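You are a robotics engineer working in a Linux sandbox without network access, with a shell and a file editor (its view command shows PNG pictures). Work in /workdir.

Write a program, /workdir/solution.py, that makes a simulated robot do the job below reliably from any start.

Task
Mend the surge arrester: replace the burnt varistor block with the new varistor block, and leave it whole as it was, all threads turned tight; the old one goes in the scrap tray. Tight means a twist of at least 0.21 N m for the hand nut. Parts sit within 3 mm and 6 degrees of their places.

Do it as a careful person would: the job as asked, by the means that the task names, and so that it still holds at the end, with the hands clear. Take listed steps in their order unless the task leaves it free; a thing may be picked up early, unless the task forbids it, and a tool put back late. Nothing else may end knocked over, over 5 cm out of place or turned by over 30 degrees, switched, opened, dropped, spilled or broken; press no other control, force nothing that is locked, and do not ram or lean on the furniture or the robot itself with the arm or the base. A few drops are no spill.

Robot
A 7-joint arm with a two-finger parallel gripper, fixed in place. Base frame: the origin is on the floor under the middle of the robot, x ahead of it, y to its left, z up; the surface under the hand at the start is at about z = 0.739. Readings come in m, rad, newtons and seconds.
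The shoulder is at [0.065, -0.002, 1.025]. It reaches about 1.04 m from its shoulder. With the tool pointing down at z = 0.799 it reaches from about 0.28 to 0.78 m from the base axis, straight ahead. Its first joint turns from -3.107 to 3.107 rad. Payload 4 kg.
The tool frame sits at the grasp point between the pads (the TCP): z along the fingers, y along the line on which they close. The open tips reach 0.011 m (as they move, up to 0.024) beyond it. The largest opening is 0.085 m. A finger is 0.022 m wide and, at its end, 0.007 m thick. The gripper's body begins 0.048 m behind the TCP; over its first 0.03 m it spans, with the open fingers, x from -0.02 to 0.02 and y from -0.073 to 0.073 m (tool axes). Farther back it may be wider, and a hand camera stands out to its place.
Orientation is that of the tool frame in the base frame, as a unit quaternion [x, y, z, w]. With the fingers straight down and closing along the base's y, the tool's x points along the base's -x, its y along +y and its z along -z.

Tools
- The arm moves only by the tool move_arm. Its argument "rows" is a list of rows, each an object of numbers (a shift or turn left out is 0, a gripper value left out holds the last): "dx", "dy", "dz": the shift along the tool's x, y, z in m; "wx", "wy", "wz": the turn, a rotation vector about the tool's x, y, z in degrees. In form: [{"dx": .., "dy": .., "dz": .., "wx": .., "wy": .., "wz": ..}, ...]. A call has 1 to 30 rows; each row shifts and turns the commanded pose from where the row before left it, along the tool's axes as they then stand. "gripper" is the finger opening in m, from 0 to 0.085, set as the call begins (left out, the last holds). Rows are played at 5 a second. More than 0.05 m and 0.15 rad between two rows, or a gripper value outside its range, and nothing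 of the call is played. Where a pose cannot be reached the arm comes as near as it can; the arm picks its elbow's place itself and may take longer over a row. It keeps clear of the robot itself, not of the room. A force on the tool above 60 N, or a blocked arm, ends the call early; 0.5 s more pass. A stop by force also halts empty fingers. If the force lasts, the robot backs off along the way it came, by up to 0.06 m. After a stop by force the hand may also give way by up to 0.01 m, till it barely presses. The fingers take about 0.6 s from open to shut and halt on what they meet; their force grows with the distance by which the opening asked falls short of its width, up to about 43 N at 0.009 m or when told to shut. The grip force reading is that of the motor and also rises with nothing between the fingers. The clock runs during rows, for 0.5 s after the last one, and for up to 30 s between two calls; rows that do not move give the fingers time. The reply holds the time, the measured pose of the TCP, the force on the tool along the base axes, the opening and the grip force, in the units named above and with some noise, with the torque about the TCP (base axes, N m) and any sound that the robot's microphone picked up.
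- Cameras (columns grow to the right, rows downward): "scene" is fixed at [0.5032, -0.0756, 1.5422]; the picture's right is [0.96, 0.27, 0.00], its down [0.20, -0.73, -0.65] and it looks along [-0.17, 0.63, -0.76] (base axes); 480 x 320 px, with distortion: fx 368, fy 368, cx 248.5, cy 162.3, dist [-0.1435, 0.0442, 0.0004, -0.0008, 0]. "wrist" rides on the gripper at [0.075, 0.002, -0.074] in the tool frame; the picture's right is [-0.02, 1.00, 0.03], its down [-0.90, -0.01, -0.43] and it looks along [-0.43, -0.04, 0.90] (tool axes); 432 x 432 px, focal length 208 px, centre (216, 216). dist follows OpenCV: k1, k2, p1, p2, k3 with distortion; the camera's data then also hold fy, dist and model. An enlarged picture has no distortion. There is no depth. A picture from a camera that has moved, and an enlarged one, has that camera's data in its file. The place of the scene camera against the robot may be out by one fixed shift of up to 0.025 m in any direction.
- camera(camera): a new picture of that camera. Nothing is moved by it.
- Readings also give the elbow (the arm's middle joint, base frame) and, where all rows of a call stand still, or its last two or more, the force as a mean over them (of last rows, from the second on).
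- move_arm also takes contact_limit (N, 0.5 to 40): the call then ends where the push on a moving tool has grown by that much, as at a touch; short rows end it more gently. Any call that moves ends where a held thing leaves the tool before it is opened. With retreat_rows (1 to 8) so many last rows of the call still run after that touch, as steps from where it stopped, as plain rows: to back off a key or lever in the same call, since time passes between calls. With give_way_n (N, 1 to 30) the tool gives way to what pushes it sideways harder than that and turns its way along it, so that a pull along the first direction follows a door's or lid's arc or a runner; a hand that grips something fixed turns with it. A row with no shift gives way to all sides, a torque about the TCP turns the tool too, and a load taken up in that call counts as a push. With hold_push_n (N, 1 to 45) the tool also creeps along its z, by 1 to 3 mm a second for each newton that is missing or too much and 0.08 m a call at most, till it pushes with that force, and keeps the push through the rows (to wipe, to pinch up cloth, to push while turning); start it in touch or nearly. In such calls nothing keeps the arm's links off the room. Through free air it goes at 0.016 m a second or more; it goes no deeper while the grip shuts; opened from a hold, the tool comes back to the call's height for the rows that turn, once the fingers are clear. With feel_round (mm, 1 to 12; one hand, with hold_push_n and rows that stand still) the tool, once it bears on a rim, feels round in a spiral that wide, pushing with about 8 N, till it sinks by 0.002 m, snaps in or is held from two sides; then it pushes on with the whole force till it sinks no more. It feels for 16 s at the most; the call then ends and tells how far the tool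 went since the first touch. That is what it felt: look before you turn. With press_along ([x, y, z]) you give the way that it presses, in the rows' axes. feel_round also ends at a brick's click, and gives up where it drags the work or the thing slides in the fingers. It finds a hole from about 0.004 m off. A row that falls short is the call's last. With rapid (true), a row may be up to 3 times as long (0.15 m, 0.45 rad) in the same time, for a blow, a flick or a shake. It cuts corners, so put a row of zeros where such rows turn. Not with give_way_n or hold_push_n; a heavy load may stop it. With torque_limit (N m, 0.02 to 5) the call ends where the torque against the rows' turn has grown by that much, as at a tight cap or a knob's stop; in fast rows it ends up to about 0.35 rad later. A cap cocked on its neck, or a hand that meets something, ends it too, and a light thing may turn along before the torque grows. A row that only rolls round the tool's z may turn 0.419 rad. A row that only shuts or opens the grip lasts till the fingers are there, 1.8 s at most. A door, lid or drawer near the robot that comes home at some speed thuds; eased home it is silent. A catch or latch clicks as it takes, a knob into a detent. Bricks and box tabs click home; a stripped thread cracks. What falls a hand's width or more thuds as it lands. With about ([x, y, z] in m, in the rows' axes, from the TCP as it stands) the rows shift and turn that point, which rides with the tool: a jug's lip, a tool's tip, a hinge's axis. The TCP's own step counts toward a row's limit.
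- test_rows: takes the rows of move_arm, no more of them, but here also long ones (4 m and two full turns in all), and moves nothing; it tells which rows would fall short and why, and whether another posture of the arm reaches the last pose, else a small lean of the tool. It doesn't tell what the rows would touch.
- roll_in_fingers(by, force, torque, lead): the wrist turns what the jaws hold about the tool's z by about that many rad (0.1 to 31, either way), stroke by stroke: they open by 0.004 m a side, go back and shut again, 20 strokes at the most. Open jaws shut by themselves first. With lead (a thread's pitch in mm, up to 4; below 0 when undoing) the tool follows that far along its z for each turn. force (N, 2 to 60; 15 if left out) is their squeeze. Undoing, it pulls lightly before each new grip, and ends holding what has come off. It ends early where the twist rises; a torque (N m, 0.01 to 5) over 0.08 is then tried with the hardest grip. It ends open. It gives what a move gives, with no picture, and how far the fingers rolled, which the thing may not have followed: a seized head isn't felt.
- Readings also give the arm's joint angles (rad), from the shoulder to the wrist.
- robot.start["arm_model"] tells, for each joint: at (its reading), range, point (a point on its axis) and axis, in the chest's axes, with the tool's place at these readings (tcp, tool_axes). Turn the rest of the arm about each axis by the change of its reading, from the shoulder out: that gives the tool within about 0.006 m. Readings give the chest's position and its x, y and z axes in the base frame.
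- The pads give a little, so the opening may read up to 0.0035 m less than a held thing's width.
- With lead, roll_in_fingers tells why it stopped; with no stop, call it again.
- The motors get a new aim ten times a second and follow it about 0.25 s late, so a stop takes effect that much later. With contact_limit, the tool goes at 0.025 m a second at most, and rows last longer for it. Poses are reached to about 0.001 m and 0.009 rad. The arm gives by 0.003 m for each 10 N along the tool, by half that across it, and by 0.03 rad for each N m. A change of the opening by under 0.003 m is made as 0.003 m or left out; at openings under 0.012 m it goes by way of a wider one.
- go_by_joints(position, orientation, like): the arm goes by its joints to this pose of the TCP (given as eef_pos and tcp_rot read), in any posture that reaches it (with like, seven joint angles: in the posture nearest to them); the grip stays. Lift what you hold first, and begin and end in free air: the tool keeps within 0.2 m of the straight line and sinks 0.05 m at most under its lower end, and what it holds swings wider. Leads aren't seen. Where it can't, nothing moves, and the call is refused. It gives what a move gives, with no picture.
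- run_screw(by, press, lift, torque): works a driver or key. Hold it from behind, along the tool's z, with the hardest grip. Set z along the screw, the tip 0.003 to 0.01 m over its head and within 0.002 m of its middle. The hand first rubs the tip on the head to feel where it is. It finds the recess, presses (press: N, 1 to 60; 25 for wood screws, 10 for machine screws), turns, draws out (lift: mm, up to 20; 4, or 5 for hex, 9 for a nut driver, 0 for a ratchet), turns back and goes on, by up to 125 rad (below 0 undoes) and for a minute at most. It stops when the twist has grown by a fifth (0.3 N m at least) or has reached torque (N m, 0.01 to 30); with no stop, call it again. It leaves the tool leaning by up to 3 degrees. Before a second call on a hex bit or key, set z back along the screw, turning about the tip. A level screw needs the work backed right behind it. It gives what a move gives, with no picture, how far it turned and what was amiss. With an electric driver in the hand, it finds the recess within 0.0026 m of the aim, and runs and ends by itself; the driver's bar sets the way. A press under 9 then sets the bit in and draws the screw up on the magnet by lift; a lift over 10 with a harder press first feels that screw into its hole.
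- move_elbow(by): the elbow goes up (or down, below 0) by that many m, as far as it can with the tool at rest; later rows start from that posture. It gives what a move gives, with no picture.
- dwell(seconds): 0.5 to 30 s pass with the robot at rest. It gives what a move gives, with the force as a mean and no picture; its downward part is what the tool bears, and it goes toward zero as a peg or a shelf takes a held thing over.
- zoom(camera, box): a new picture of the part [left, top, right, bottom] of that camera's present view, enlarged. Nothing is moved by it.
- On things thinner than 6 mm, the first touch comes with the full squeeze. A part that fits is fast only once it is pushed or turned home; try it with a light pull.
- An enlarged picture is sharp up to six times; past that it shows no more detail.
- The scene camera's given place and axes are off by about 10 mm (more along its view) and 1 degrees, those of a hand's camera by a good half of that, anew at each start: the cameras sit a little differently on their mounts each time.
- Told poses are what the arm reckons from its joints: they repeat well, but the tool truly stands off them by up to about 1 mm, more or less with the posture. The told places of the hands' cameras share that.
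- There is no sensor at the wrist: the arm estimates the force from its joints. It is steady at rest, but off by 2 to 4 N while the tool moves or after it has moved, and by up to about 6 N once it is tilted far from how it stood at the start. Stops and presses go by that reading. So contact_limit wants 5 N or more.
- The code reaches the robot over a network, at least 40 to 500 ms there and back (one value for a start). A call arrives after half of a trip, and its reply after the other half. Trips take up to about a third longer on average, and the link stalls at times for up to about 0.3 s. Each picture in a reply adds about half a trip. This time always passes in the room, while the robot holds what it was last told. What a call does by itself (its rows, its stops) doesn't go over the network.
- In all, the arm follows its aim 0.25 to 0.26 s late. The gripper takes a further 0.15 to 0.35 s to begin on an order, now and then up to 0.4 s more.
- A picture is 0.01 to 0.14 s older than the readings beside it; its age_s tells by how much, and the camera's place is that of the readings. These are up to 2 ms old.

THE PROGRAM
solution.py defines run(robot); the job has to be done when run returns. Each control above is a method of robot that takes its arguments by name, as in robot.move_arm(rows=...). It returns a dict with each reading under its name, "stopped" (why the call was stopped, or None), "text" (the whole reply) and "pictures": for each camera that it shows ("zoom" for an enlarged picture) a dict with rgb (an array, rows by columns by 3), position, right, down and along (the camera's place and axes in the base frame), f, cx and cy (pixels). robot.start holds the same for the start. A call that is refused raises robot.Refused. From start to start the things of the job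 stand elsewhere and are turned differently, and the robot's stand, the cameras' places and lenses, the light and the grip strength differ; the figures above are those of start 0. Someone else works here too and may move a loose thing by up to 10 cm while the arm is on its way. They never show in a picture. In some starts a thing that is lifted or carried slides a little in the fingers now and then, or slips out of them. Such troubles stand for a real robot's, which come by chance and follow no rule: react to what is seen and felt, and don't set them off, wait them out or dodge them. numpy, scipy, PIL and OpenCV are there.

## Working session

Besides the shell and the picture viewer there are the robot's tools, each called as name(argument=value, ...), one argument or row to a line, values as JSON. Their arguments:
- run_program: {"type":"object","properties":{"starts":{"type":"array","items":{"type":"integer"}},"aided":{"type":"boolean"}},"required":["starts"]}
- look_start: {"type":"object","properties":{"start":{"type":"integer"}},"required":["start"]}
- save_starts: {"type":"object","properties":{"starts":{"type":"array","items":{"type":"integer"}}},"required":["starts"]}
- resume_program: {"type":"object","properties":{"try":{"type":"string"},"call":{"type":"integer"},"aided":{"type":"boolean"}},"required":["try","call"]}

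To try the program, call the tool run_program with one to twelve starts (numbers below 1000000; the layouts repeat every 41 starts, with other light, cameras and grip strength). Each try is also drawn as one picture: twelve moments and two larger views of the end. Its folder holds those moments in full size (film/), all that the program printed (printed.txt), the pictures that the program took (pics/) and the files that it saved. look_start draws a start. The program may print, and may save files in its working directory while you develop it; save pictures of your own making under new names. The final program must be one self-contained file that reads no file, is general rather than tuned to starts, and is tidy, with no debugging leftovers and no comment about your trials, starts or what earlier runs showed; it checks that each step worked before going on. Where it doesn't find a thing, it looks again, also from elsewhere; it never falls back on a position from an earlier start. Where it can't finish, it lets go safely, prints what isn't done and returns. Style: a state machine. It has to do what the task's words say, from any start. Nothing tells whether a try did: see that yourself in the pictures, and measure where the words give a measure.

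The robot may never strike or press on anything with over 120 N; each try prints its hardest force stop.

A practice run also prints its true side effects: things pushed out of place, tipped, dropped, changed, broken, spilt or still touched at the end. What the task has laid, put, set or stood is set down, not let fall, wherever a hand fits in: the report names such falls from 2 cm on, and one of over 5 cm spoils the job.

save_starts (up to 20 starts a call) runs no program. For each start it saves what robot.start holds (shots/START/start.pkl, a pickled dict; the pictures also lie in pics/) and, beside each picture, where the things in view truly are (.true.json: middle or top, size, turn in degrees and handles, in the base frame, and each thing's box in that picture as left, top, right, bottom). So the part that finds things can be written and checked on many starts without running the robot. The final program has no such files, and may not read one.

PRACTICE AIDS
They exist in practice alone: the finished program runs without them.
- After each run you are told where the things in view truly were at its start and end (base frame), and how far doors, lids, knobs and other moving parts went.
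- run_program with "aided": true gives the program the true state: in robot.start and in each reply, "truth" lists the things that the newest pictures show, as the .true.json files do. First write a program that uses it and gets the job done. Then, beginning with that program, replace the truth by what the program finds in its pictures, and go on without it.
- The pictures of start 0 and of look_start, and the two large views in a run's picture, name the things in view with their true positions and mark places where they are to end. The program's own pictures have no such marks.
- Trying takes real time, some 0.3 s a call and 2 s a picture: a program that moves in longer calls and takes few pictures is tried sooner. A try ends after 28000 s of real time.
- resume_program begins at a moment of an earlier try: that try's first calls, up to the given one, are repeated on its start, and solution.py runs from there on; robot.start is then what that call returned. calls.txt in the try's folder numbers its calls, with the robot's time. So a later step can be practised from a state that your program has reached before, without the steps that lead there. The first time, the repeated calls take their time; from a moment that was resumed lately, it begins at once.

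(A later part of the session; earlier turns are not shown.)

View /workdir/v/a.png

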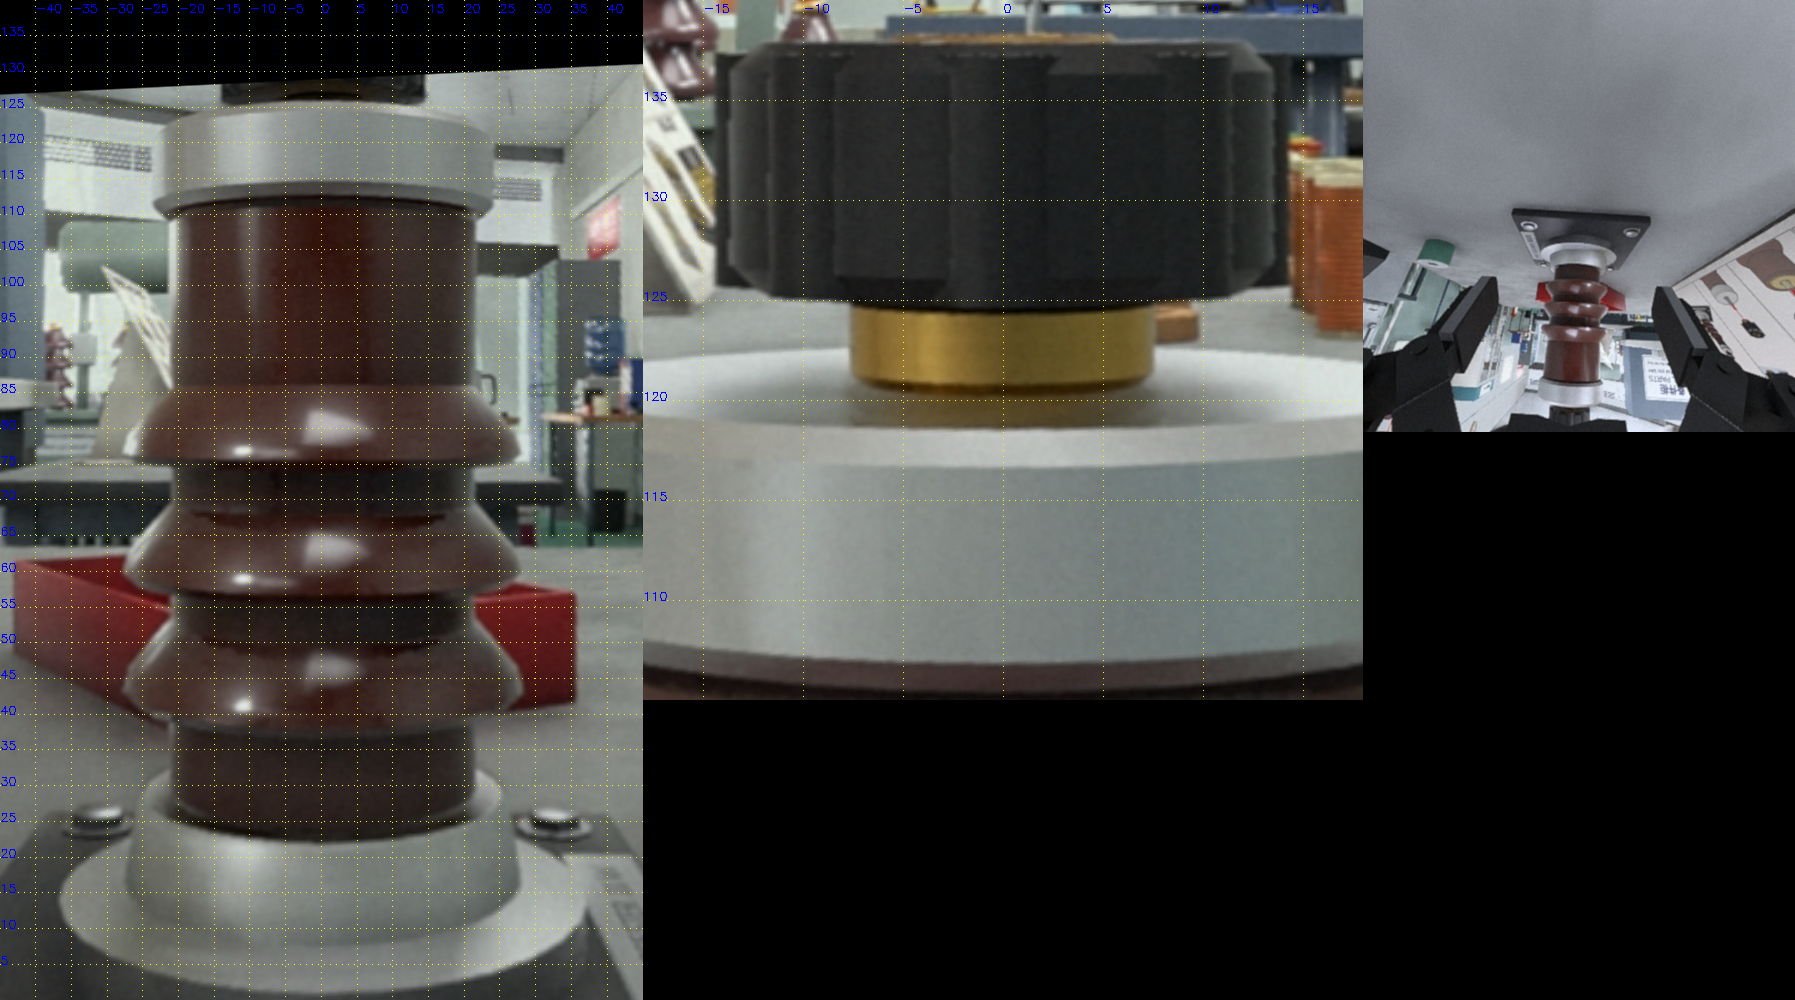

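```bash
cd /workdir && ls && for f in src/*.py; do echo "#### $f"; cat $f; done
```

```text
exp
pics
runs
shots
solution.py
src
start0
tools
v
#### src/a_head.py
"""Mend the surge arrester: take it apart, swap the burnt varistor block, build it up again.

Lengths are in m and angles in rad, in the robot's base frame, unless a comment says otherwise.
"""
from dataclasses import dataclass, field

import cv2
import numpy as np
from scipy import ndimage
from scipy.optimize import least_squares
from scipy.spatial.transform import Rotation

MM = 0.001
UP = np.array([0.0, 0.0, 1.0])


class GiveUp(Exception):
    """The job cannot be finished."""


class Slipped(Exception):
    """The part is not in the fingers any more."""


def unit(v):
    return v / np.linalg.norm(v, axis=-1, keepdims=True)


def length(v):
    return np.linalg.norm(v, axis=-1)


def heading(angle):
    return np.array([np.cos(angle), np.sin(angle), 0.0])


def at_height(point, z):
    return np.array([point[0], point[1], z])


def wrap(angle):
    return (angle + np.pi) % (2 * np.pi) - np.pi


def frame_about(axis, toward):
    """Axes (as columns) with z along axis and x as near to toward as can be."""
    y = unit(np.cross(axis, toward + 1e-9))
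    return np.column_stack([np.cross(y, axis), y, axis])


def circle(radius, z, count):
    angles = np.linspace(0, 2 * np.pi, count, endpoint=False)
    return np.column_stack([radius * np.cos(angles), radius * np.sin(angles), np.full(count, z)])


@dataclass
class Pose:
    """Where a round part is: its middle, and its axis from foot to top."""
    centre: np.ndarray
    axis: np.ndarray = field(default_factory=UP.copy)

    @property
    def lean(self):
        return np.arccos(np.clip(self.axis[2], -1, 1))


#### src/b_shapes.py
# ---------------------------------------------------------------- the parts

class Shape:
    """A bored, turned part. Its wall and its rims are (radius, height over the foot) in mm."""

    def __init__(self, wall, bore, rims, scale, width=None):
        wall, rims = np.array(wall) * scale * MM, np.array(rims) * scale * MM
        self.height, self.radius, self.bore = wall[-1, 1], wall[:, 0].max(), bore * scale * MM
        self.width = width * scale * MM if width else 2 * self.radius
        self.span = max(self.radius, self.height / 2)
        self.wall, self.rims = wall - [0, self.height / 2], rims - [0, self.height / 2]

    def radius_at(self, z):
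        return np.interp(z, self.wall[:, 1], self.wall[:, 0])

    def in_sight(self, points, eye):
        """Which points the part itself does not hide from the eye (all in the part's frame)."""
        steps = np.geomspace(0.6 * MM, 2.5 * self.span, 30)
        path = points[:, None] + unit(eye - points)[:, None] * steps[:, None]
        r, z = length(path[..., :2]), path[..., 2]
        skin = 0.15 * MM
        solid = (abs(z) < self.height / 2 - skin) & (r > self.bore + skin) & (r < self.radius_at(z) - skin)
        return ~solid.any(1)

    def outline(self, pose, eye):
        """Points (from the part's middle) and tangents of the edges that the eye sees."""
        frame = frame_about(pose.axis, eye - pose.centre)
        eye = (eye - pose.centre) @ frame
        points = [circle(r, z, 40) for r, z in self.rims]
        tangents = [np.cross(UP, unit(p * [1, 1, 0])) for p in points]
        z = np.arange(-self.height / 2 + MM, self.height / 2 - MM, 1.5 * MM)
        r = self.radius_at(z)
        slope = (self.radius_at(z + 0.1 * MM) - r) / (0.1 * MM)
        cos = (r + slope * (eye[2] - z)) / eye[0]
        z, r, slope, cos = (v[abs(cos) < 1] for v in (z, r, slope, cos))
        for sin in (np.sqrt(1 - cos ** 2), -np.sqrt(1 - cos ** 2)):
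            points.append(np.column_stack([r * cos, r * sin, z]))
            tangents.append(unit(np.cross(np.column_stack([cos, sin, -slope]), eye - points[-1])))
        points, tangents = np.vstack(points), np.vstack(tangents)
        seen = self.in_sight(points, eye)
        return points[seen] @ frame.T, tangents[seen] @ frame.T


#### src/c_vision.py
# ---------------------------------------------------------------- pictures

class View:
    """A picture together with the camera that took it."""

    def __init__(self, picture):
        self.rgb = np.asarray(picture["rgb"], np.float32)
        self.position = np.array(picture["position"], float)
        self.axes = np.column_stack([picture["right"], picture["down"], picture["along"]])
        self.focal = np.array([picture["f"], picture.get("fy", picture["f"])])
        self.centre = np.array([picture["cx"], picture["cy"]]) - 0.5
        self.dist = picture.get("dist")
        self.hidden = np.zeros(self.rgb.shape[:2], np.float32)
        self._edges = {}

    def project(self, points):
        local = (points - self.position) @ self.axes
        flat = local[..., :2] / np.maximum(local[..., 2:], 1e-3)
        if self.dist is not None:
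            r2 = np.minimum((flat ** 2).sum(-1, keepdims=True), 1.2)
            flat = flat * (1 + self.dist[0] * r2 + self.dist[1] * r2 ** 2)
        return flat * self.focal + self.centre

    def rays(self, pixels):
        flat = (pixels - self.centre) / self.focal
        return np.concatenate([flat, np.ones_like(flat[..., :1])], -1) @ self.axes.T

    def on_plane(self, pixels, z):
        rays = self.rays(pixels)
        return self.position + rays * (z - self.position[2]) / rays[..., 2:]

    def pixel_size(self, point):
        return (point - self.position) @ self.axes[:, 2] / self.focal[0]

    def sample(self, image, points, outside=0.0):
        """Values of an image of this view's size where the points appear."""
        pixels = np.clip(self.project(points), -9, 9999).reshape(-1, 2).astype(np.float32)
        rows = np.resize(pixels, (len(pixels) // 1024 + 1, 1024, 2))
        values = cv2.remap(image, rows, None, cv2.INTER_LINEAR, borderValue=(outside,) * 4)
        values = values.reshape(-1, *image.shape[2:])[:len(pixels)]
        return values.reshape(*points.shape[:-1], *image.shape[2:])

    def shows(self, points):
        return self.sample(self.hidden, points, outside=1.0) < 0.01

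    def edges(self, blur):
        """Thin edges as (cos, sin) of twice their normal's angle, spread over blur pixels."""
        if not self._edges:
            self._edges[0] = thin_edges(self.rgb)
        blur = max(1.0, round(blur, 1))
        if blur not in self._edges:
            spread = cv2.GaussianBlur(self._edges[0], (0, 0), blur) * float(2.5 * blur)
            self._edges[blur] = spread / np.sqrt(0.6 + 0.4 * (spread ** 2).sum(2, keepdims=True))
        return self._edges[blur]


def thin_edges(rgb):
    smooth = cv2.GaussianBlur(rgb, (0, 0), 1.3)
    gx, gy = cv2.Sobel(smooth, -1, 1, 0), cv2.Sobel(smooth, -1, 0, 1)
    doubled = np.dstack([(gx * gx - gy * gy).sum(2), 2 * (gx * gy).sum(2)])
    power = length(doubled) + 1e-6
    angle = 0.5 * np.arctan2(doubled[..., 1], doubled[..., 0])
    across = np.dstack([np.cos(angle), np.sin(angle)])
    grid = np.dstack(np.indices(power.shape)[::-1]).astype(np.float32)
    ridge = np.ones(power.shape, bool)
    for side in (grid + across, grid - across):
        ridge &= power >= cv2.remap(power, side, None, cv2.INTER_LINEAR)
    grain = 8 * np.percentile(power, 30) + 30
    weight = ridge * np.clip(np.log(power / grain) / 4, 0, 1)
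    return (doubled * (weight / power)[..., None]).astype(np.float32)


def edge_support(view, points, tangents, blur):
    """How well the picture's edges run along the points: near 1 on an edge, near 0 elsewhere."""
    middle = points.reshape(-1, *tangents.shape).mean(0)
    du, dv = unit(view.project(middle + tangents * 1e-4) - view.project(middle) + 1e-9).T
    normals = np.column_stack([dv * dv - du * du, -2 * du * dv])
    return (view.sample(view.edges(blur), points) * normals).sum(-1).mean(-1)


def fit_pose(shape, views, guess, shifts, turns=()):
    """Move the shape from the guess until its edges lie on those of the views.

    Each shift (a vector) and turn (a rotation vector) is one freedom, as long as the doubt about it.
    Returns the pose and the share of its edges that the views bear out.
    """
    freedoms = np.array([[*s, 0, 0, 0] for s in shifts] + [[0, 0, 0, *t] for t in turns], float)
    sweeps = length(freedoms[:, :3]) + length(freedoms[:, 3:]) * shape.span
    random = np.random.default_rng(0)

    def moved(amounts):
        step = amounts @ freedoms
        return Pose(guess.centre + step[:3], Rotation.from_rotvec(step[3:]).apply(guess.axis))

    def support(trials, around, outlines, blur):
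        steps, base = trials @ freedoms, around @ freedoms
        turned = (Rotation.from_rotvec(steps[:, 3:]) * Rotation.from_rotvec(-base[3:])).as_matrix()
        total = 0
        for view, (points, tangents) in zip(views, outlines):
            placed = points @ turned.transpose(0, 2, 1) + guess.centre + steps[:, None, :3]
            total = total + edge_support(view, placed, tangents, blur / view.pixel_size(guess.centre))
        return total / len(views)

    best, spread = np.zeros(len(freedoms)), np.eye(len(freedoms))
    for blur, count in ((0.9 * MM, 1500), (0.6 * MM, 500), (0.35 * MM, 200), (0.2 * MM, 200)):
        around = best
        outlines = [shape.outline(moved(best), view.position) for view in views]
        spread = spread + np.diag(np.minimum(1.5 * blur / sweeps, 0.5) ** 2)
        for _ in range(5):
            trials = random.multivariate_normal(best, spread, count)
            trials[0] = best
            scores = support(trials, around, outlines, blur)
            order = np.argsort(0.004 * (trials ** 2).sum(1) - scores)
            best, score = trials[order[0]], scores[order[0]]
            elite = trials[order[:20]] - best
            spread = 0.1 * spread + 0.7 * elite.T @ elite / len(elite)
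    return moved(best), score


#### src/d_calib.py
# ---------------------------------------------------------------- the hand camera's true place

def level_grid(centre, half, step):
    """Points of a level square round the centre, rows along x and columns along y."""
    offsets = np.arange(-half, half + step / 2, step)
    x, y = np.meshgrid(offsets, offsets, indexing="ij")
    return centre + np.dstack([x, y, 0 * x])


def find_brass_ring(view, guess, doubt):
    """Pixels round the bright ring on the dark hand nut, which is within doubt of the guess."""
    red = cv2.GaussianBlur(view.rgb[..., 0], (0, 0), 1.0)
    places = level_grid(guess, doubt, 0.5 * MM).reshape(-1, 1, 3)
    best = (0, None, None)
    for size in (0.85, 0.95, 1.05, 1.17, 1.3):
        ring = view.sample(red, places + circle(5 * MM * size, 0, 16))
        knob = view.sample(red, places + np.vstack([circle(r * MM * size, 0, 12) for r in (7, 10.5)]), 255)
        contrast = np.percentile(ring, 25, axis=1) / (np.percentile(knob, 85, axis=1) + 5)
        if contrast.max() > best[0]:
            best = (contrast.max(), places[contrast.argmax(), 0], 5.7 * MM * size)
    contrast, centre, radius = best
    if contrast < 1.1:
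        return None
    outward = circle(1, 0, 36)
    for _ in range(3):
        radii = radius + np.linspace(-0.9, 0.9, 31) * MM
        profile = view.sample(red, centre + outward[:, None] * radii[:, None])
        fall = np.maximum(-np.gradient(profile, axis=1), 0.01) ** 4
        found = (fall * radii).sum(1) / fall.sum(1)
        rim = centre + outward * found[:, None]
        centre, radius = 2 * rim.mean(0) - centre, found.mean()
    return view.project(rim)


def calibrate(sightings, guess):
    """Solve for the camera's error from sightings (tool axes, view, ring pixels) of the brass ring.

    Returns the camera's shift (tool axes) and turn (its own axes), the ring's middle, and the misfit.
    """
    def misfits(unknown):
        shift, turn, centre, radius = unknown[:3], unknown[3:6], unknown[6:9], unknown[9]
        gaps = []
        for tool, view, pixels in sightings:
            eye = view.position + tool @ shift
            rays = Rotation.from_rotvec(view.axes @ turn).apply(view.rays(pixels))
            gaps.append(length(eye + rays * (centre[2] - eye[2]) / rays[:, 2:] - centre) - radius)
        return np.r_[np.concatenate(gaps) / (0.7 * MM), shift / 0.006, turn / 0.012]

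    solved = least_squares(misfits, np.r_[np.zeros(6), guess, 0.006], x_scale=MM, loss="soft_l1")
    misfit = np.sqrt(np.mean(solved.fun[:-6] ** 2)) * 0.7 * MM
    return solved.x[:3], solved.x[3:6], solved.x[6:9], misfit
```

```bash
cd /workdir && cat exp/base2.py && cat exp/e3.py && cat tools/lib.py && cat tools/prof.py && cat tools/sh.py; nproc; free -g
```

```text
import numpy as np, json, pickle, cv2, builtins
from scipy.spatial.transform import Rotation as Rot
np.set_printoptions(precision=4,suppress=True,linewidth=200)
LOG=open('log.txt','w')
def print(*a): builtins.print(*a,file=LOG,flush=True)
def down(yaw,tilt=0.0):
    return Rot.from_euler('ZY',[yaw,-tilt]).as_matrix()@np.diag([-1.,1,-1])
def tip(w): return 0.011+np.sqrt(0.057**2-(w/2-0.005)**2)-0.043
def azim(p): return np.arctan2(p[1],p[0]-0.06)
class Lost(Exception): pass
class Arm:
    def __init__(s,robot):
        s.r=robot; s.take(robot.start); s.yaw=azim(s.p)-3.12+s.o['joint angles'][6]; s.sync(); s.n=0; s.shots=[]
        P=robot.camera(camera='wrist')['pictures']['wrist']; s.f=P['f']; s.n+=1
        s.mount=(s.R.T@np.array([P['right'],P['down'],P['along']]).T, s.R.T@(P['position']-s.p))
    def take(s,o):
        if 'eef_pos' in o:
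            s.o=o; s.p=np.array(o['eef_pos']); s.R=Rot.from_quat(o['tcp_rot']).as_matrix()
        return o
    def sync(s,rot=True):
        s.cp=s.p.copy()
        if rot:
            s.cR=s.R.copy(); y=np.arctan2(-s.R[0,1],s.R[1,1]); ref=azim(s.p)-3.12+s.o['joint angles'][6]
            s.yaw=ref+(y-ref+np.pi)%(2*np.pi)-np.pi; s.tilt=np.arctan2(-s.R[2,0],-s.R[2,2])
    def log(s,tag,o):
        s.n+=1
        extra=[l for l in o['text'].split('\n') if l.split(':')[0] not in ('clock','eef_pos','tcp_rot','force','moment','finger_gap','grasp_force','joint angles','elbow','chest position','chest axes','mean force') and not l.startswith(('joints allow','stopped'))]
        print(s.n,tag,'t',o.get('clock'),'p',o.get('eef_pos'),'e',np.round((s.p-s.cp)*1000,1),'er',np.round(Rot.from_matrix(s.cR.T@s.R).as_rotvec()*1000,0),'F',o.get('force'),'M',o.get('moment'),'g',o.get('finger_gap'),o.get('grasp_force'),'q',o.get('joint angles'),(o['stopped'] or '')[:60],extra or '')
    def call(s,name,**k):
        o=s.take(getattr(s.r,name)(**k)); s.log(name,o); return o
    def go(s,p,yaw=None,tilt=None,step=0.04,still=0,tag='go',**k):
        p=np.array(p,float); yaw=s.yaw if yaw is None else yaw; tilt=s.tilt if tilt is None else tilt
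        n=int(max(1,np.ceil(np.linalg.norm(p-s.cp)/step),np.ceil(np.hypot(yaw-s.yaw,tilt-s.tilt)/0.12)))
        rows=[];Rc=s.cR
        for i in range(1,n+1):
            Rn=down(s.yaw+(yaw-s.yaw)*i/n,s.tilt+(tilt-s.tilt)*i/n)
            d=Rc.T@(p-s.cp)/n; w=np.degrees(Rot.from_matrix(Rc.T@Rn).as_rotvec())
            rows.append(dict(dx=d[0],dy=d[1],dz=d[2],wx=w[0],wy=w[1],wz=w[2])); Rc=Rn
        rows=[{a:float(b) for a,b in r.items()} for r in rows]+[{'dx':0.0}]*still
        s.cp=p; s.cR=Rc; s.yaw=yaw; s.tilt=tilt
        for i in range(0,len(rows),30):
            o=s.take(s.r.move_arm(rows=rows[i:i+30],**k)); s.log(tag,o)
            if o['stopped'] or 'out of reach' in o['text']:
                s.sync('the force on the tool changed' not in o['text'])
                if 'left the tool' in o['text']: raise Lost()
                break
        return o
    def settle(s,p,n=3):
        p=np.array(p,float)
        for i in range(n):
            e=p-s.p
            if np.linalg.norm(e)<0.0005: break
            s.go(s.cp+e*0.8,tag='settle')
    def zoomat(s,X,half,tag):
        Rm,tm=s.mount
        C=s.R@Rm; P=dict(position=s.p+s.R@tm,right=C[:,0],down=C[:,1],along=C[:,2],f=s.f,cx=216,cy=216)
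        u=proj(P,X); h=np.clip(half*s.f/((np.array(X)-P['position'])@P['along']),36,215)
        u=np.clip(u,h,432-h)
        return s.pic(box=[u[0]-h,u[1]-h,u[0]+h,u[1]+h],tag=tag)
    def grip(s,w,n=1): 
        o=s.take(s.r.move_arm(rows=[{'dx':0.0}]*n,gripper=w)); s.log('grip',o); return o
    def pic(s,cam='wrist',box=None,tag=''):
        o=s.r.camera(camera=cam) if box is None else s.r.zoom(camera=cam,box=[int(b) for b in box])
        s.n+=1
        P=list(o['pictures'].values())[0]
        s.shots.append(dict(tag=tag,pic=P,p=s.p.copy(),R=s.R.copy(),truth=o.get('truth'),gap=s.o['finger_gap'],q=s.o['joint angles']))
        print(s.n,'pic',len(s.shots)-1,tag)
        return P,o.get('truth')
    def save(s): pickle.dump(s.shots,open('shots.pkl','wb'))
def proj(P,X):
    d=np.array(X)-P['position']; z=d@P['along']
    return np.array([P['cx']+P['f']*(d@P['right'])/z,P['cy']+P['f']*(d@P['down'])/z])
def show(T):
    for t in T or []: print('    ',t)
def run(robot):
    a=Arm(robot)
    try: job(robot,a)
    except Exception as e:
        import traceback; print('END',repr(e),traceback.format_exc()[-300:] if not isinstance(e,Lost) else '')
    finally: a.save()
def job(robot,a):
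    T={t['name']:t for t in robot.start['truth']}
    c=np.array(T['hand nut']['centre'][:2]); tz=T['varistor block']['foot_top_z'][0]
    REL=-0.5
    yaw=azim(c)+REL; ty=np.radians(T['end plate']['yaw']+90)
    out=np.array([np.cos(yaw),np.sin(yaw)]); left=np.array([-out[1],out[0]])
    O=np.array([np.cos(ty),np.sin(ty)]); L=np.array([-O[1],O[0]])
    ptop=T['end plate']['foot_top_z'][1]; ntop=T['hand nut']['foot_top_z'][1]
    hf,ht=T['porcelain housing']['foot_top_z']
    S=(ptop-tz)/0.120; bh=0.0227*S
    a.go([*(c-O*0.06-L*0.05),1.13],azim(c)-0.3,0,gripper=0.085,still=1)
    a.pic(tag='over'); a.pic(box=[0,30,240,270],tag='overR'); a.pic(box=[192,30,432,270],tag='overL'); a.pic('scene',tag='scene')
    N=np.array([*c,ntop])
    for dy,tl,o,l,h in [(0,0,0,0,0.16),(0,0,0.05,0.06,0.08),(0,0,0.05,-0.06,0.08),(-1.07,0,0,0,0.035),(-1.07,0.4,0,0,0.04),(-1.07,-0.4,0,0,0.04),(-2.6,0,0,0,0.035),(0,0,0,0,0.035)]:
        a.go([*(c+out*o+left*l),ntop+h],yaw+dy,tl,still=1)
        a.zoomat(N,0.036,'cal')
    safe=ptop+0.075
    a.go([*c,ntop+0.035],yaw,0,gripper=0.05)
    a.go([*c,ntop+0.010],step=0.01); a.settle([*c,ntop+0.010])
    for i in range(6):
        o=a.call('roll_in_fingers',by=-31,force=30,lead=-1.25)
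        if o['finger_gap']<0.034*S: break
    a.sync()
    spots={'hand nut':c+L*0.09-O*0.10,'end plate':c+L*0.20-O*0.02,'porcelain housing':c+L*0.31-O*0.06,'pressure disc':c+L*0.12-O*0.01,'varistor block':c+L*0.17-O*0.10,'burnt varistor block':c+L*0.02-O*0.13}
    dim={'hand nut':(0.027,0.017,0.0145),'end plate':(0.048,0.0114,0.010),'porcelain housing':(0.043,0.079,0.016),'pressure disc':(0.03,0.0114,0.010),'varistor block':(0.03,0.0227,0.019),'burnt varistor block':(0.03,0.0227,0.019)}
    dim={k:np.array(v)*S for k,v in dim.items()}
    def inhand(name,below):
        h=dim[name][1]
        P,t=a.zoomat(a.p+a.R@[0,0,below-h+0.008],0.042 if h>0.05 else 0.034,'held '+name)
        x=[x for x in t if x['name']==name and 'centre' in x]
        if x:
            x=min(x,key=lambda x:np.linalg.norm(np.array(x['centre'])-a.p)); d=a.R.T@(x['centre']-a.p)-[0,0,(below-h/2)]
            print('     HELD' if np.linalg.norm(d)<0.002 and x['tilt']%180<3 else '     SLID',name,np.round(d*1000,1),'tilt',x['tilt'])
            if np.linalg.norm(d)>0.05: raise Lost()
            return d*(abs(d)>0.0015)
        raise Lost()
    def put(name,xy,below,floor=tz):
        w,h,depth=dim[name]
        a.go([*a.cp[:2],ptop+0.025+below],tilt=0,step=0.01,tag='lift'); below+=inhand(name,below)[2]
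        a.go([*xy,a.cp[2]],azim(xy)+REL,tag='carry')
        a.go([*xy,floor+below+0.015],tag='lower'); inhand(name,below)
        a.go([*xy,floor+below-0.006],step=0.003,contact_limit=6,tag='set')
        a.grip(min(0.085,w+0.02))
        a.go([*xy,safe])
    def pick(name,xy,depth=None,drop=False):
        w,h,d0=dim[name]; depth=depth or d0
        def best(t,xy): return min([x for x in t if x['name']==name and (name!='varistor block' or np.linalg.norm(x['centre'][:2]-c)>0.01 or x['centre'][2]>hf+nb[0]*bh)],key=lambda x:np.linalg.norm(np.array(x['centre'][:2])-xy))
        if drop:
            print('DROP',name,'at',a.p-[*c,tz])
            a.go([*a.cp[:2],1.05],gripper=0.085); P,t=a.pic(tag='dropwide '+name); P,t2=a.pic('scene',tag='dropscene '+name); x=best(t+t2,xy); print('DROPPED',x,np.linalg.norm(x['centre'][:2]-a.p[:2])); xy=np.array(x['centre'][:2])
            if x['centre'][2]<tz: raise Lost()
        a.go([*xy,safe],azim(xy)+REL,0,gripper=min(0.085,w+0.03))
        P,t=a.pic(tag='wide '+name); x=best(t,xy)
        if np.linalg.norm(x['centre'][:2]-xy)>0.004: print('MOVED',name,x['centre'][:2]-xy,x)
        xy=np.array(x['centre'][:2]); an=azim(xy)+REL
        if 0.01<np.linalg.norm(xy-c)<0.15:
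            an=np.arctan2(*(c-xy)[::-1]); r=(an-azim(xy)-0.6)%(2*np.pi)-2*np.pi+0.6; an=azim(xy)+min(r,-0.15)
        for i in range(4):
            a.go([*xy,a.cp[2]],an)
            a.go([*xy,x['foot_top_z'][1]+0.05]); P,t=a.zoomat([*xy,x['foot_top_z'][1]],0.045,'table '+name); x=best(t,xy)
            d=x['centre'][:2]-xy; xy=np.array(x['centre'][:2])
            if np.linalg.norm(d)<0.002: break
            print('MOVED',name,d,x)
        if x['tilt']>5 and (x['tilt']<175 or name in('hand nut',)): raise SystemError('tilted')
        z=x['foot_top_z'][1]-depth+tip(w); a.go([*xy,z],step=0.01); a.settle([*xy,z]); a.grip(w-0.012); below=a.p[2]-x['foot_top_z'][0]
        inhand(name,below)
        return below
    def seat_(name,below,foot):
        w,h,depth=dim[name]
        a.go([*a.cp[:2],ptop+0.03+below],tag='lift',step=0.02)
        a.go([*c,ptop+0.03+below],yaw,tag='carry'); d=inhand(name,below); below+=d[2]; cc=c-(a.R@d)[:2]
        a.go([*cc,ptop+0.019+below]); a.settle([*cc,ptop+0.019+below])
        a.go(a.cp+[0,0,foot+below-0.003-a.cp[2]],step=0.004,contact_limit=7,tag='insert'); print('     LEFT',name,round((a.p[2]-below-foot)*1000,1),'tcp over plate',round((a.p[2]-ptop)*1000,1),'S',S)
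        if name=='hand nut': return
        a.grip(min(0.085,w+0.02)); a.go([*a.cp[:2],ptop+0.045]); a.go([*(c-out*0.02),ptop+0.045]); a.zoomat([*c,foot+h],0.04,'built '+name); a.go([*a.cp[:2],safe])
    def retry(name,f,below,depth=None):
        for i in range(4):
            try: return f(below)
            except Lost: below=pick(name,a.p[:2],depth,True)
    def park(name,below): retry(name,lambda b:put(name,spots[name],b),below)
    def take(name,top,depth=None):
        w,h,d0=dim[name]; depth=depth or d0
        a.go([*c,safe],yaw,0,gripper=min(0.085,w+0.025))
        a.go([*(c-out*0.02),ptop+0.045]); a.zoomat([*c,top],0.04,'stack '+name)
        z=top-depth+tip(w)
        a.go([*c,ptop+0.045]); a.settle([*c,ptop+0.045])
        o=a.go([*a.cp[:2],z],step=0.005,contact_limit=7,tag='descend')
        if o['stopped']: print('PALM tcp over plate',a.p[2]-ptop,S); a.go(a.cp+[0,0,0.002])
        a.grip(w-0.012)
        return a.p[2]-top+h
    nb=[3]
    park('hand nut',0.010+0.017*S)
    park('end plate',take('end plate',ptop))
    park('porcelain housing',take('porcelain housing',ht))
    a.go([*(c-out*0.07),safe],yaw,gripper=0.085); a.go([*(c-out*0.07),ptop+0.02]); P,t=a.zoomat([*c,hf+0.055],0.06,'column')
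    seat=int(round(([x for x in t if x['name'].startswith('burnt')][0]['foot_top_z'][0]-hf)/bh)); print('SEAT',seat)
    a.go([*(c-out*0.07),safe])
    if seat==0: return
    dtop=hf+3.5*bh
    park('pressure disc',take('pressure disc',dtop))
    nb=[2]
    if seat==1: park('varistor block',take('varistor block',hf+3*bh))
    nb=[seat]
    b=take('burnt varistor block',hf+(seat+1)*bh)
    P,t=a.pic('scene',tag='scene'); tr=([x for x in t if x['name']=='scrap tray']+[T['scrap tray']])[0]; tr=np.array(tr.get('top',tr.get('centre')))[:2]
    retry('burnt varistor block',lambda b:put('burnt varistor block',tr,b,tz+0.004),b)
    def fetch(name,xy,foot,depth=None): retry(name,lambda b:seat_(name,b,foot),pick(name,xy,depth),depth)
    fetch('varistor block',np.array(T['varistor block']['centre'][:2]),hf+seat*bh,None if seat==2 else 0.013)
    nb=[seat+1]
    if seat==1: fetch('varistor block',spots['varistor block'],hf+2*bh)
    for n,z in (('pressure disc',hf+3*bh),('porcelain housing',hf),('end plate',dtop),('hand nut',ptop)): fetch(n,spots[n],z)
    for i in range(6):
        o=a.call('roll_in_fingers',by=31,force=30,lead=1.25,torque=0.35); print(o['stopped'])
        if o['stopped']: break
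    a.sync(); a.go(a.cp+[0,0,0.03],gripper=0.06); P,t=a.zoomat(N,0.036,'end'); print('END',[x for x in t if x['name'] in('hand nut','end plate')]); a.go(a.cp+[0,0,0.1])
import pickle,glob,sys,os
src=''.join(open(f).read() for f in sorted(glob.glob('/workdir/src/*.py')))
exec(compile(src,'solution_src','exec'))
np.set_printoptions(precision=2,suppress=True,linewidth=200)
def load(run): return pickle.load(open(f'/workdir/runs/{run}/shots.pkl','rb'))
def overlay(view,shape,pose,size=432,text='',crop=None):
    im=np.ascontiguousarray(view.rgb.astype(np.uint8)); k=size/im.shape[1]; im=cv2.resize(im,None,fx=k,fy=k,interpolation=cv2.INTER_AREA if k<1 else cv2.INTER_CUBIC)
    if pose is not None:
        p,t=shape.outline(pose,view.position)
        for u in (view.project(p+pose.centre)+0.5)*k-0.5: cv2.circle(im,(int(u[0]*16),int(u[1]*16)),12,(0,255,255),-1,cv2.LINE_AA,4)
    cv2.putText(im,text,(2,12),0,0.42,(255,255,0),1); return im
def sheet(ims,cols,out='/workdir/v/a.png'):
    h=max(i.shape[0] for i in ims); w=max(i.shape[1] for i in ims)
    ims=[np.pad(i,((0,h-i.shape[0]),(0,w-i.shape[1]),(0,0))) for i in ims]
    while len(ims)%cols: ims.append(ims[0]*0)
    cv2.imwrite(out,np.vstack([np.hstack(ims[i:i+cols]) for i in range(0,len(ims),cols)])[:,:,::-1])
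def cview(s,cal):
    v=View(s['pic'])
    if v.rgb.shape[0]==432:
        v.position=v.position+s['R']@cal[0]; v.axes=v.axes@Rotation.from_rotvec(cal[1]).as_matrix()
    return v
def data005():
    if os.path.exists('/workdir/v/cal005.pkl'): C=pickle.load(open('/workdir/v/cal005.pkl','rb'))
    for k,(cal,S,tz) in C.items(): yield k,load(k),cal,S,tz
exec(open('/workdir/tools/lib.py').read())
def ring(R,H,b,c,S): return Shape([(R-c,0),(R,c),(R,H-c),(R-c,H)],b,[(R,c),(R,H-c),(R-c,H),(b+c,H),(b,H-c)],S)
def shapes(S): return {'varistor block':ring(15.15,22.7,4.6,0.8,S),'burnt varistor block':ring(15.15,22.7,4.6,0.8,S),'pressure disc':ring(15.15,11.4,4.6,0.9,S),'end plate':ring(23.8,11.4,4.6,1.1,S),
 'porcelain housing':Shape([(21.7,0),(21.7,8),(27.4,18),(22,25),(27.4,35),(22,42),(27.4,52),(21.7,60),(21.7,78.3),(20.7,79.3)],16.5,[(21.7,78.3),(20.7,79.3),(16.5,78.5)],S),
 'hand nut':Shape([(7,0),(7,4),(12.8,4.1),(12.8,16),(12,17.2)],4,[(5.7,17.6),(4.2,17.6),(12.8,16),(12.8,4.1)],S)}
if __name__=='__main__':
  ims=[];F={}
  for k,shots,cal,S,tz in data005():
    if k.split('start')[1] not in('4','5','11','13','12'): continue
    for i,s in enumerate(shots):
        w,_,name=s['tag'].partition(' ')
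        if w not in('held','table'): continue
        c=[t for t in s['truth'] if t['name']==name]
        if not c: continue
        t=min(c,key=lambda t:length(np.array(t['centre'])-s['p']))
        if t['tilt']>1 or length((t['centre']-s['p'])[:2])>0.01: continue
        v=cview(s,cal); sh=shapes(S)[name]
        p,sc=fit_pose(sh,[v],Pose(np.array(t['centre'])),np.eye(3)[:2]*0.002)
        F.setdefault(name,[]).append((v,p,S,w))
  out=[]
  for name,L in F.items():
    if name.startswith('burnt'): continue
    H=shapes(1)[name].height*1000; R=shapes(1)[name].radius*1000
    z=np.arange(H+3,-3,-0.1 if H<50 else -0.2); r=np.arange(2,R+4,0.1 if H<50 else 0.2); rr,zz=np.meshgrid(r,z); A=np.zeros(rr.shape+(3,))
    for v,p,S,w in L:
        fr=frame_about(UP,v.position-p.centre)
        for ch,an in enumerate((np.linspace(-1,1,9),np.array([1.3,1.57,1.8,-1.3,-1.57,-1.8]),np.pi+np.linspace(-1,1,9))):
            d=np.c_[np.cos(an),np.sin(an),0*an]@fr.T
            P=p.centre+(rr[...,None,None]*d+(zz[...,None,None]-H/2)*UP)*S*MM
            A[...,ch]+=edge_support(v,P,np.cross(UP,d),1)/len(L)
    im=np.ascontiguousarray(np.clip(A*300,0,255).astype(np.uint8)); 
    j=np.argmin(abs(z-H)); 
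    from scipy.signal import find_peaks
    for ch in range(3): print(name,'near side far'.split()[ch],[(round(float(r[q]),1),round(float(A[j,q,ch]),2)) for q in find_peaks(A[j,:,ch],0.15)[0]])
    q=np.argmin(abs(r-(R if H<50 else 21.7))); print('   near z at R',[(round(float(z[j]),1),round(float(A[j,q,0]),2)) for j in find_peaks(A[:,q,0],0.15)[0]])
    v,p,S,w=[l for l in L if l[3]=='held'][-1]; ims.append(overlay(v,shapes(S)[name],p,380,name))
    v,p,S,w=[l for l in L if l[3]=='table'][-1]; out.append(overlay(v,shapes(S)[name],p,380,name))
  sheet(ims+out,5)
import sys,pickle,re,numpy as np,cv2
# sh.py out cols size regex runs...
out,cols,size,rx=sys.argv[1],int(sys.argv[2]),int(sys.argv[3]),sys.argv[4]
ims=[]
for r in sys.argv[5:]:
    for i,s in enumerate(pickle.load(open(f'/workdir/runs/{r}/shots.pkl','rb'))):
        if re.search(rx,f"{i}:{s['tag']}"):
            im=s['pic']['rgb']; k=size/max(im.shape[:2]); im=cv2.resize(np.ascontiguousarray(im),None,fx=k,fy=k,interpolation=cv2.INTER_AREA)
            t=np.zeros((size,size,3),np.uint8); t[:im.shape[0],:im.shape[1]]=im[:size,:size]
            cv2.putText(t,f"{r.split('start')[1]} {i} {s['tag'][:24]}",(2,12),0,0.42,(255,255,0),1); ims.append(t)
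while len(ims)%cols: ims.append(ims[0]*0)
cv2.imwrite(out,np.vstack([np.hstack(ims[i:i+cols]) for i in range(0,len(ims),cols)])[:,:,::-1])
2
               total        used        free      shared  buff/cache   available
Mem:               3           0           3           0           0           3
Swap:              0           0           0
```

```bash
cd /workdir && python tools/sh.py v/a.png 4 400 ':over$' $(for i in 2 3 4 5 6 7 8 9 10 11 12 13; do echo 005_start$i; done); ls shots/0 shots/0/pics; cat shots/0/pics/*scene.true.json | head -c 2500; python - <<'E'
import cv2,numpy as np,glob
ims=[]
for i in range(20):
    a=cv2.imread(glob.glob(f'/workdir/shots/{i}/pics/*scene.png')[0]); a=cv2.resize(a,(384,256),interpolation=cv2.INTER_AREA); cv2.putText(a,str(i),(3,15),0,0.5,(0,255,255)); ims.append(a)
cv2.imwrite('/workdir/v/b.png',np.vstack([np.hstack(ims[i:i+4]) for i in range(0,20,4)]))
E
```

```text
shots/0:
pics
start.pkl

shots/0/pics:
000_scene.json
000_scene.png
000_scene.true.json
000_wrist.json
000_wrist.png
000_wrist.true.json
{"time_s": 0.0, "things": [{"name": "varistor block", "centre": [0.408, 0.442, 0.751], "size": [0.03, 0.03, 0.023], "yaw": -158.0, "tilt": 0, "foot_top_z": [0.739, 0.762], "box": [264, 213, 276, 228]}, {"name": "porcelain housing", "centre": [0.331, 0.532, 0.807], "size": [0.055, 0.055, 0.079], "yaw": -41.0, "tilt": 0, "foot_top_z": [0.768, 0.847], "box": [240, 166, 261, 189]}, {"name": "end plate", "centre": [0.331, 0.532, 0.853], "size": [0.048, 0.048, 0.011], "yaw": -41.0, "tilt": 0, "foot_top_z": [0.848, 0.859], "box": [241, 155, 260, 170]}, {"name": "hand nut", "centre": [0.331, 0.532, 0.869], "size": [0.027, 0.027, 0.017], "yaw": -28.0, "tilt": 0, "foot_top_z": [0.86, 0.877], "box": [245, 151, 257, 162]}, {"name": "scrap tray",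 "top": [0.584, 0.378, 0.743], "size": [0.136, 0.105], "yaw": -34.0}]}
```

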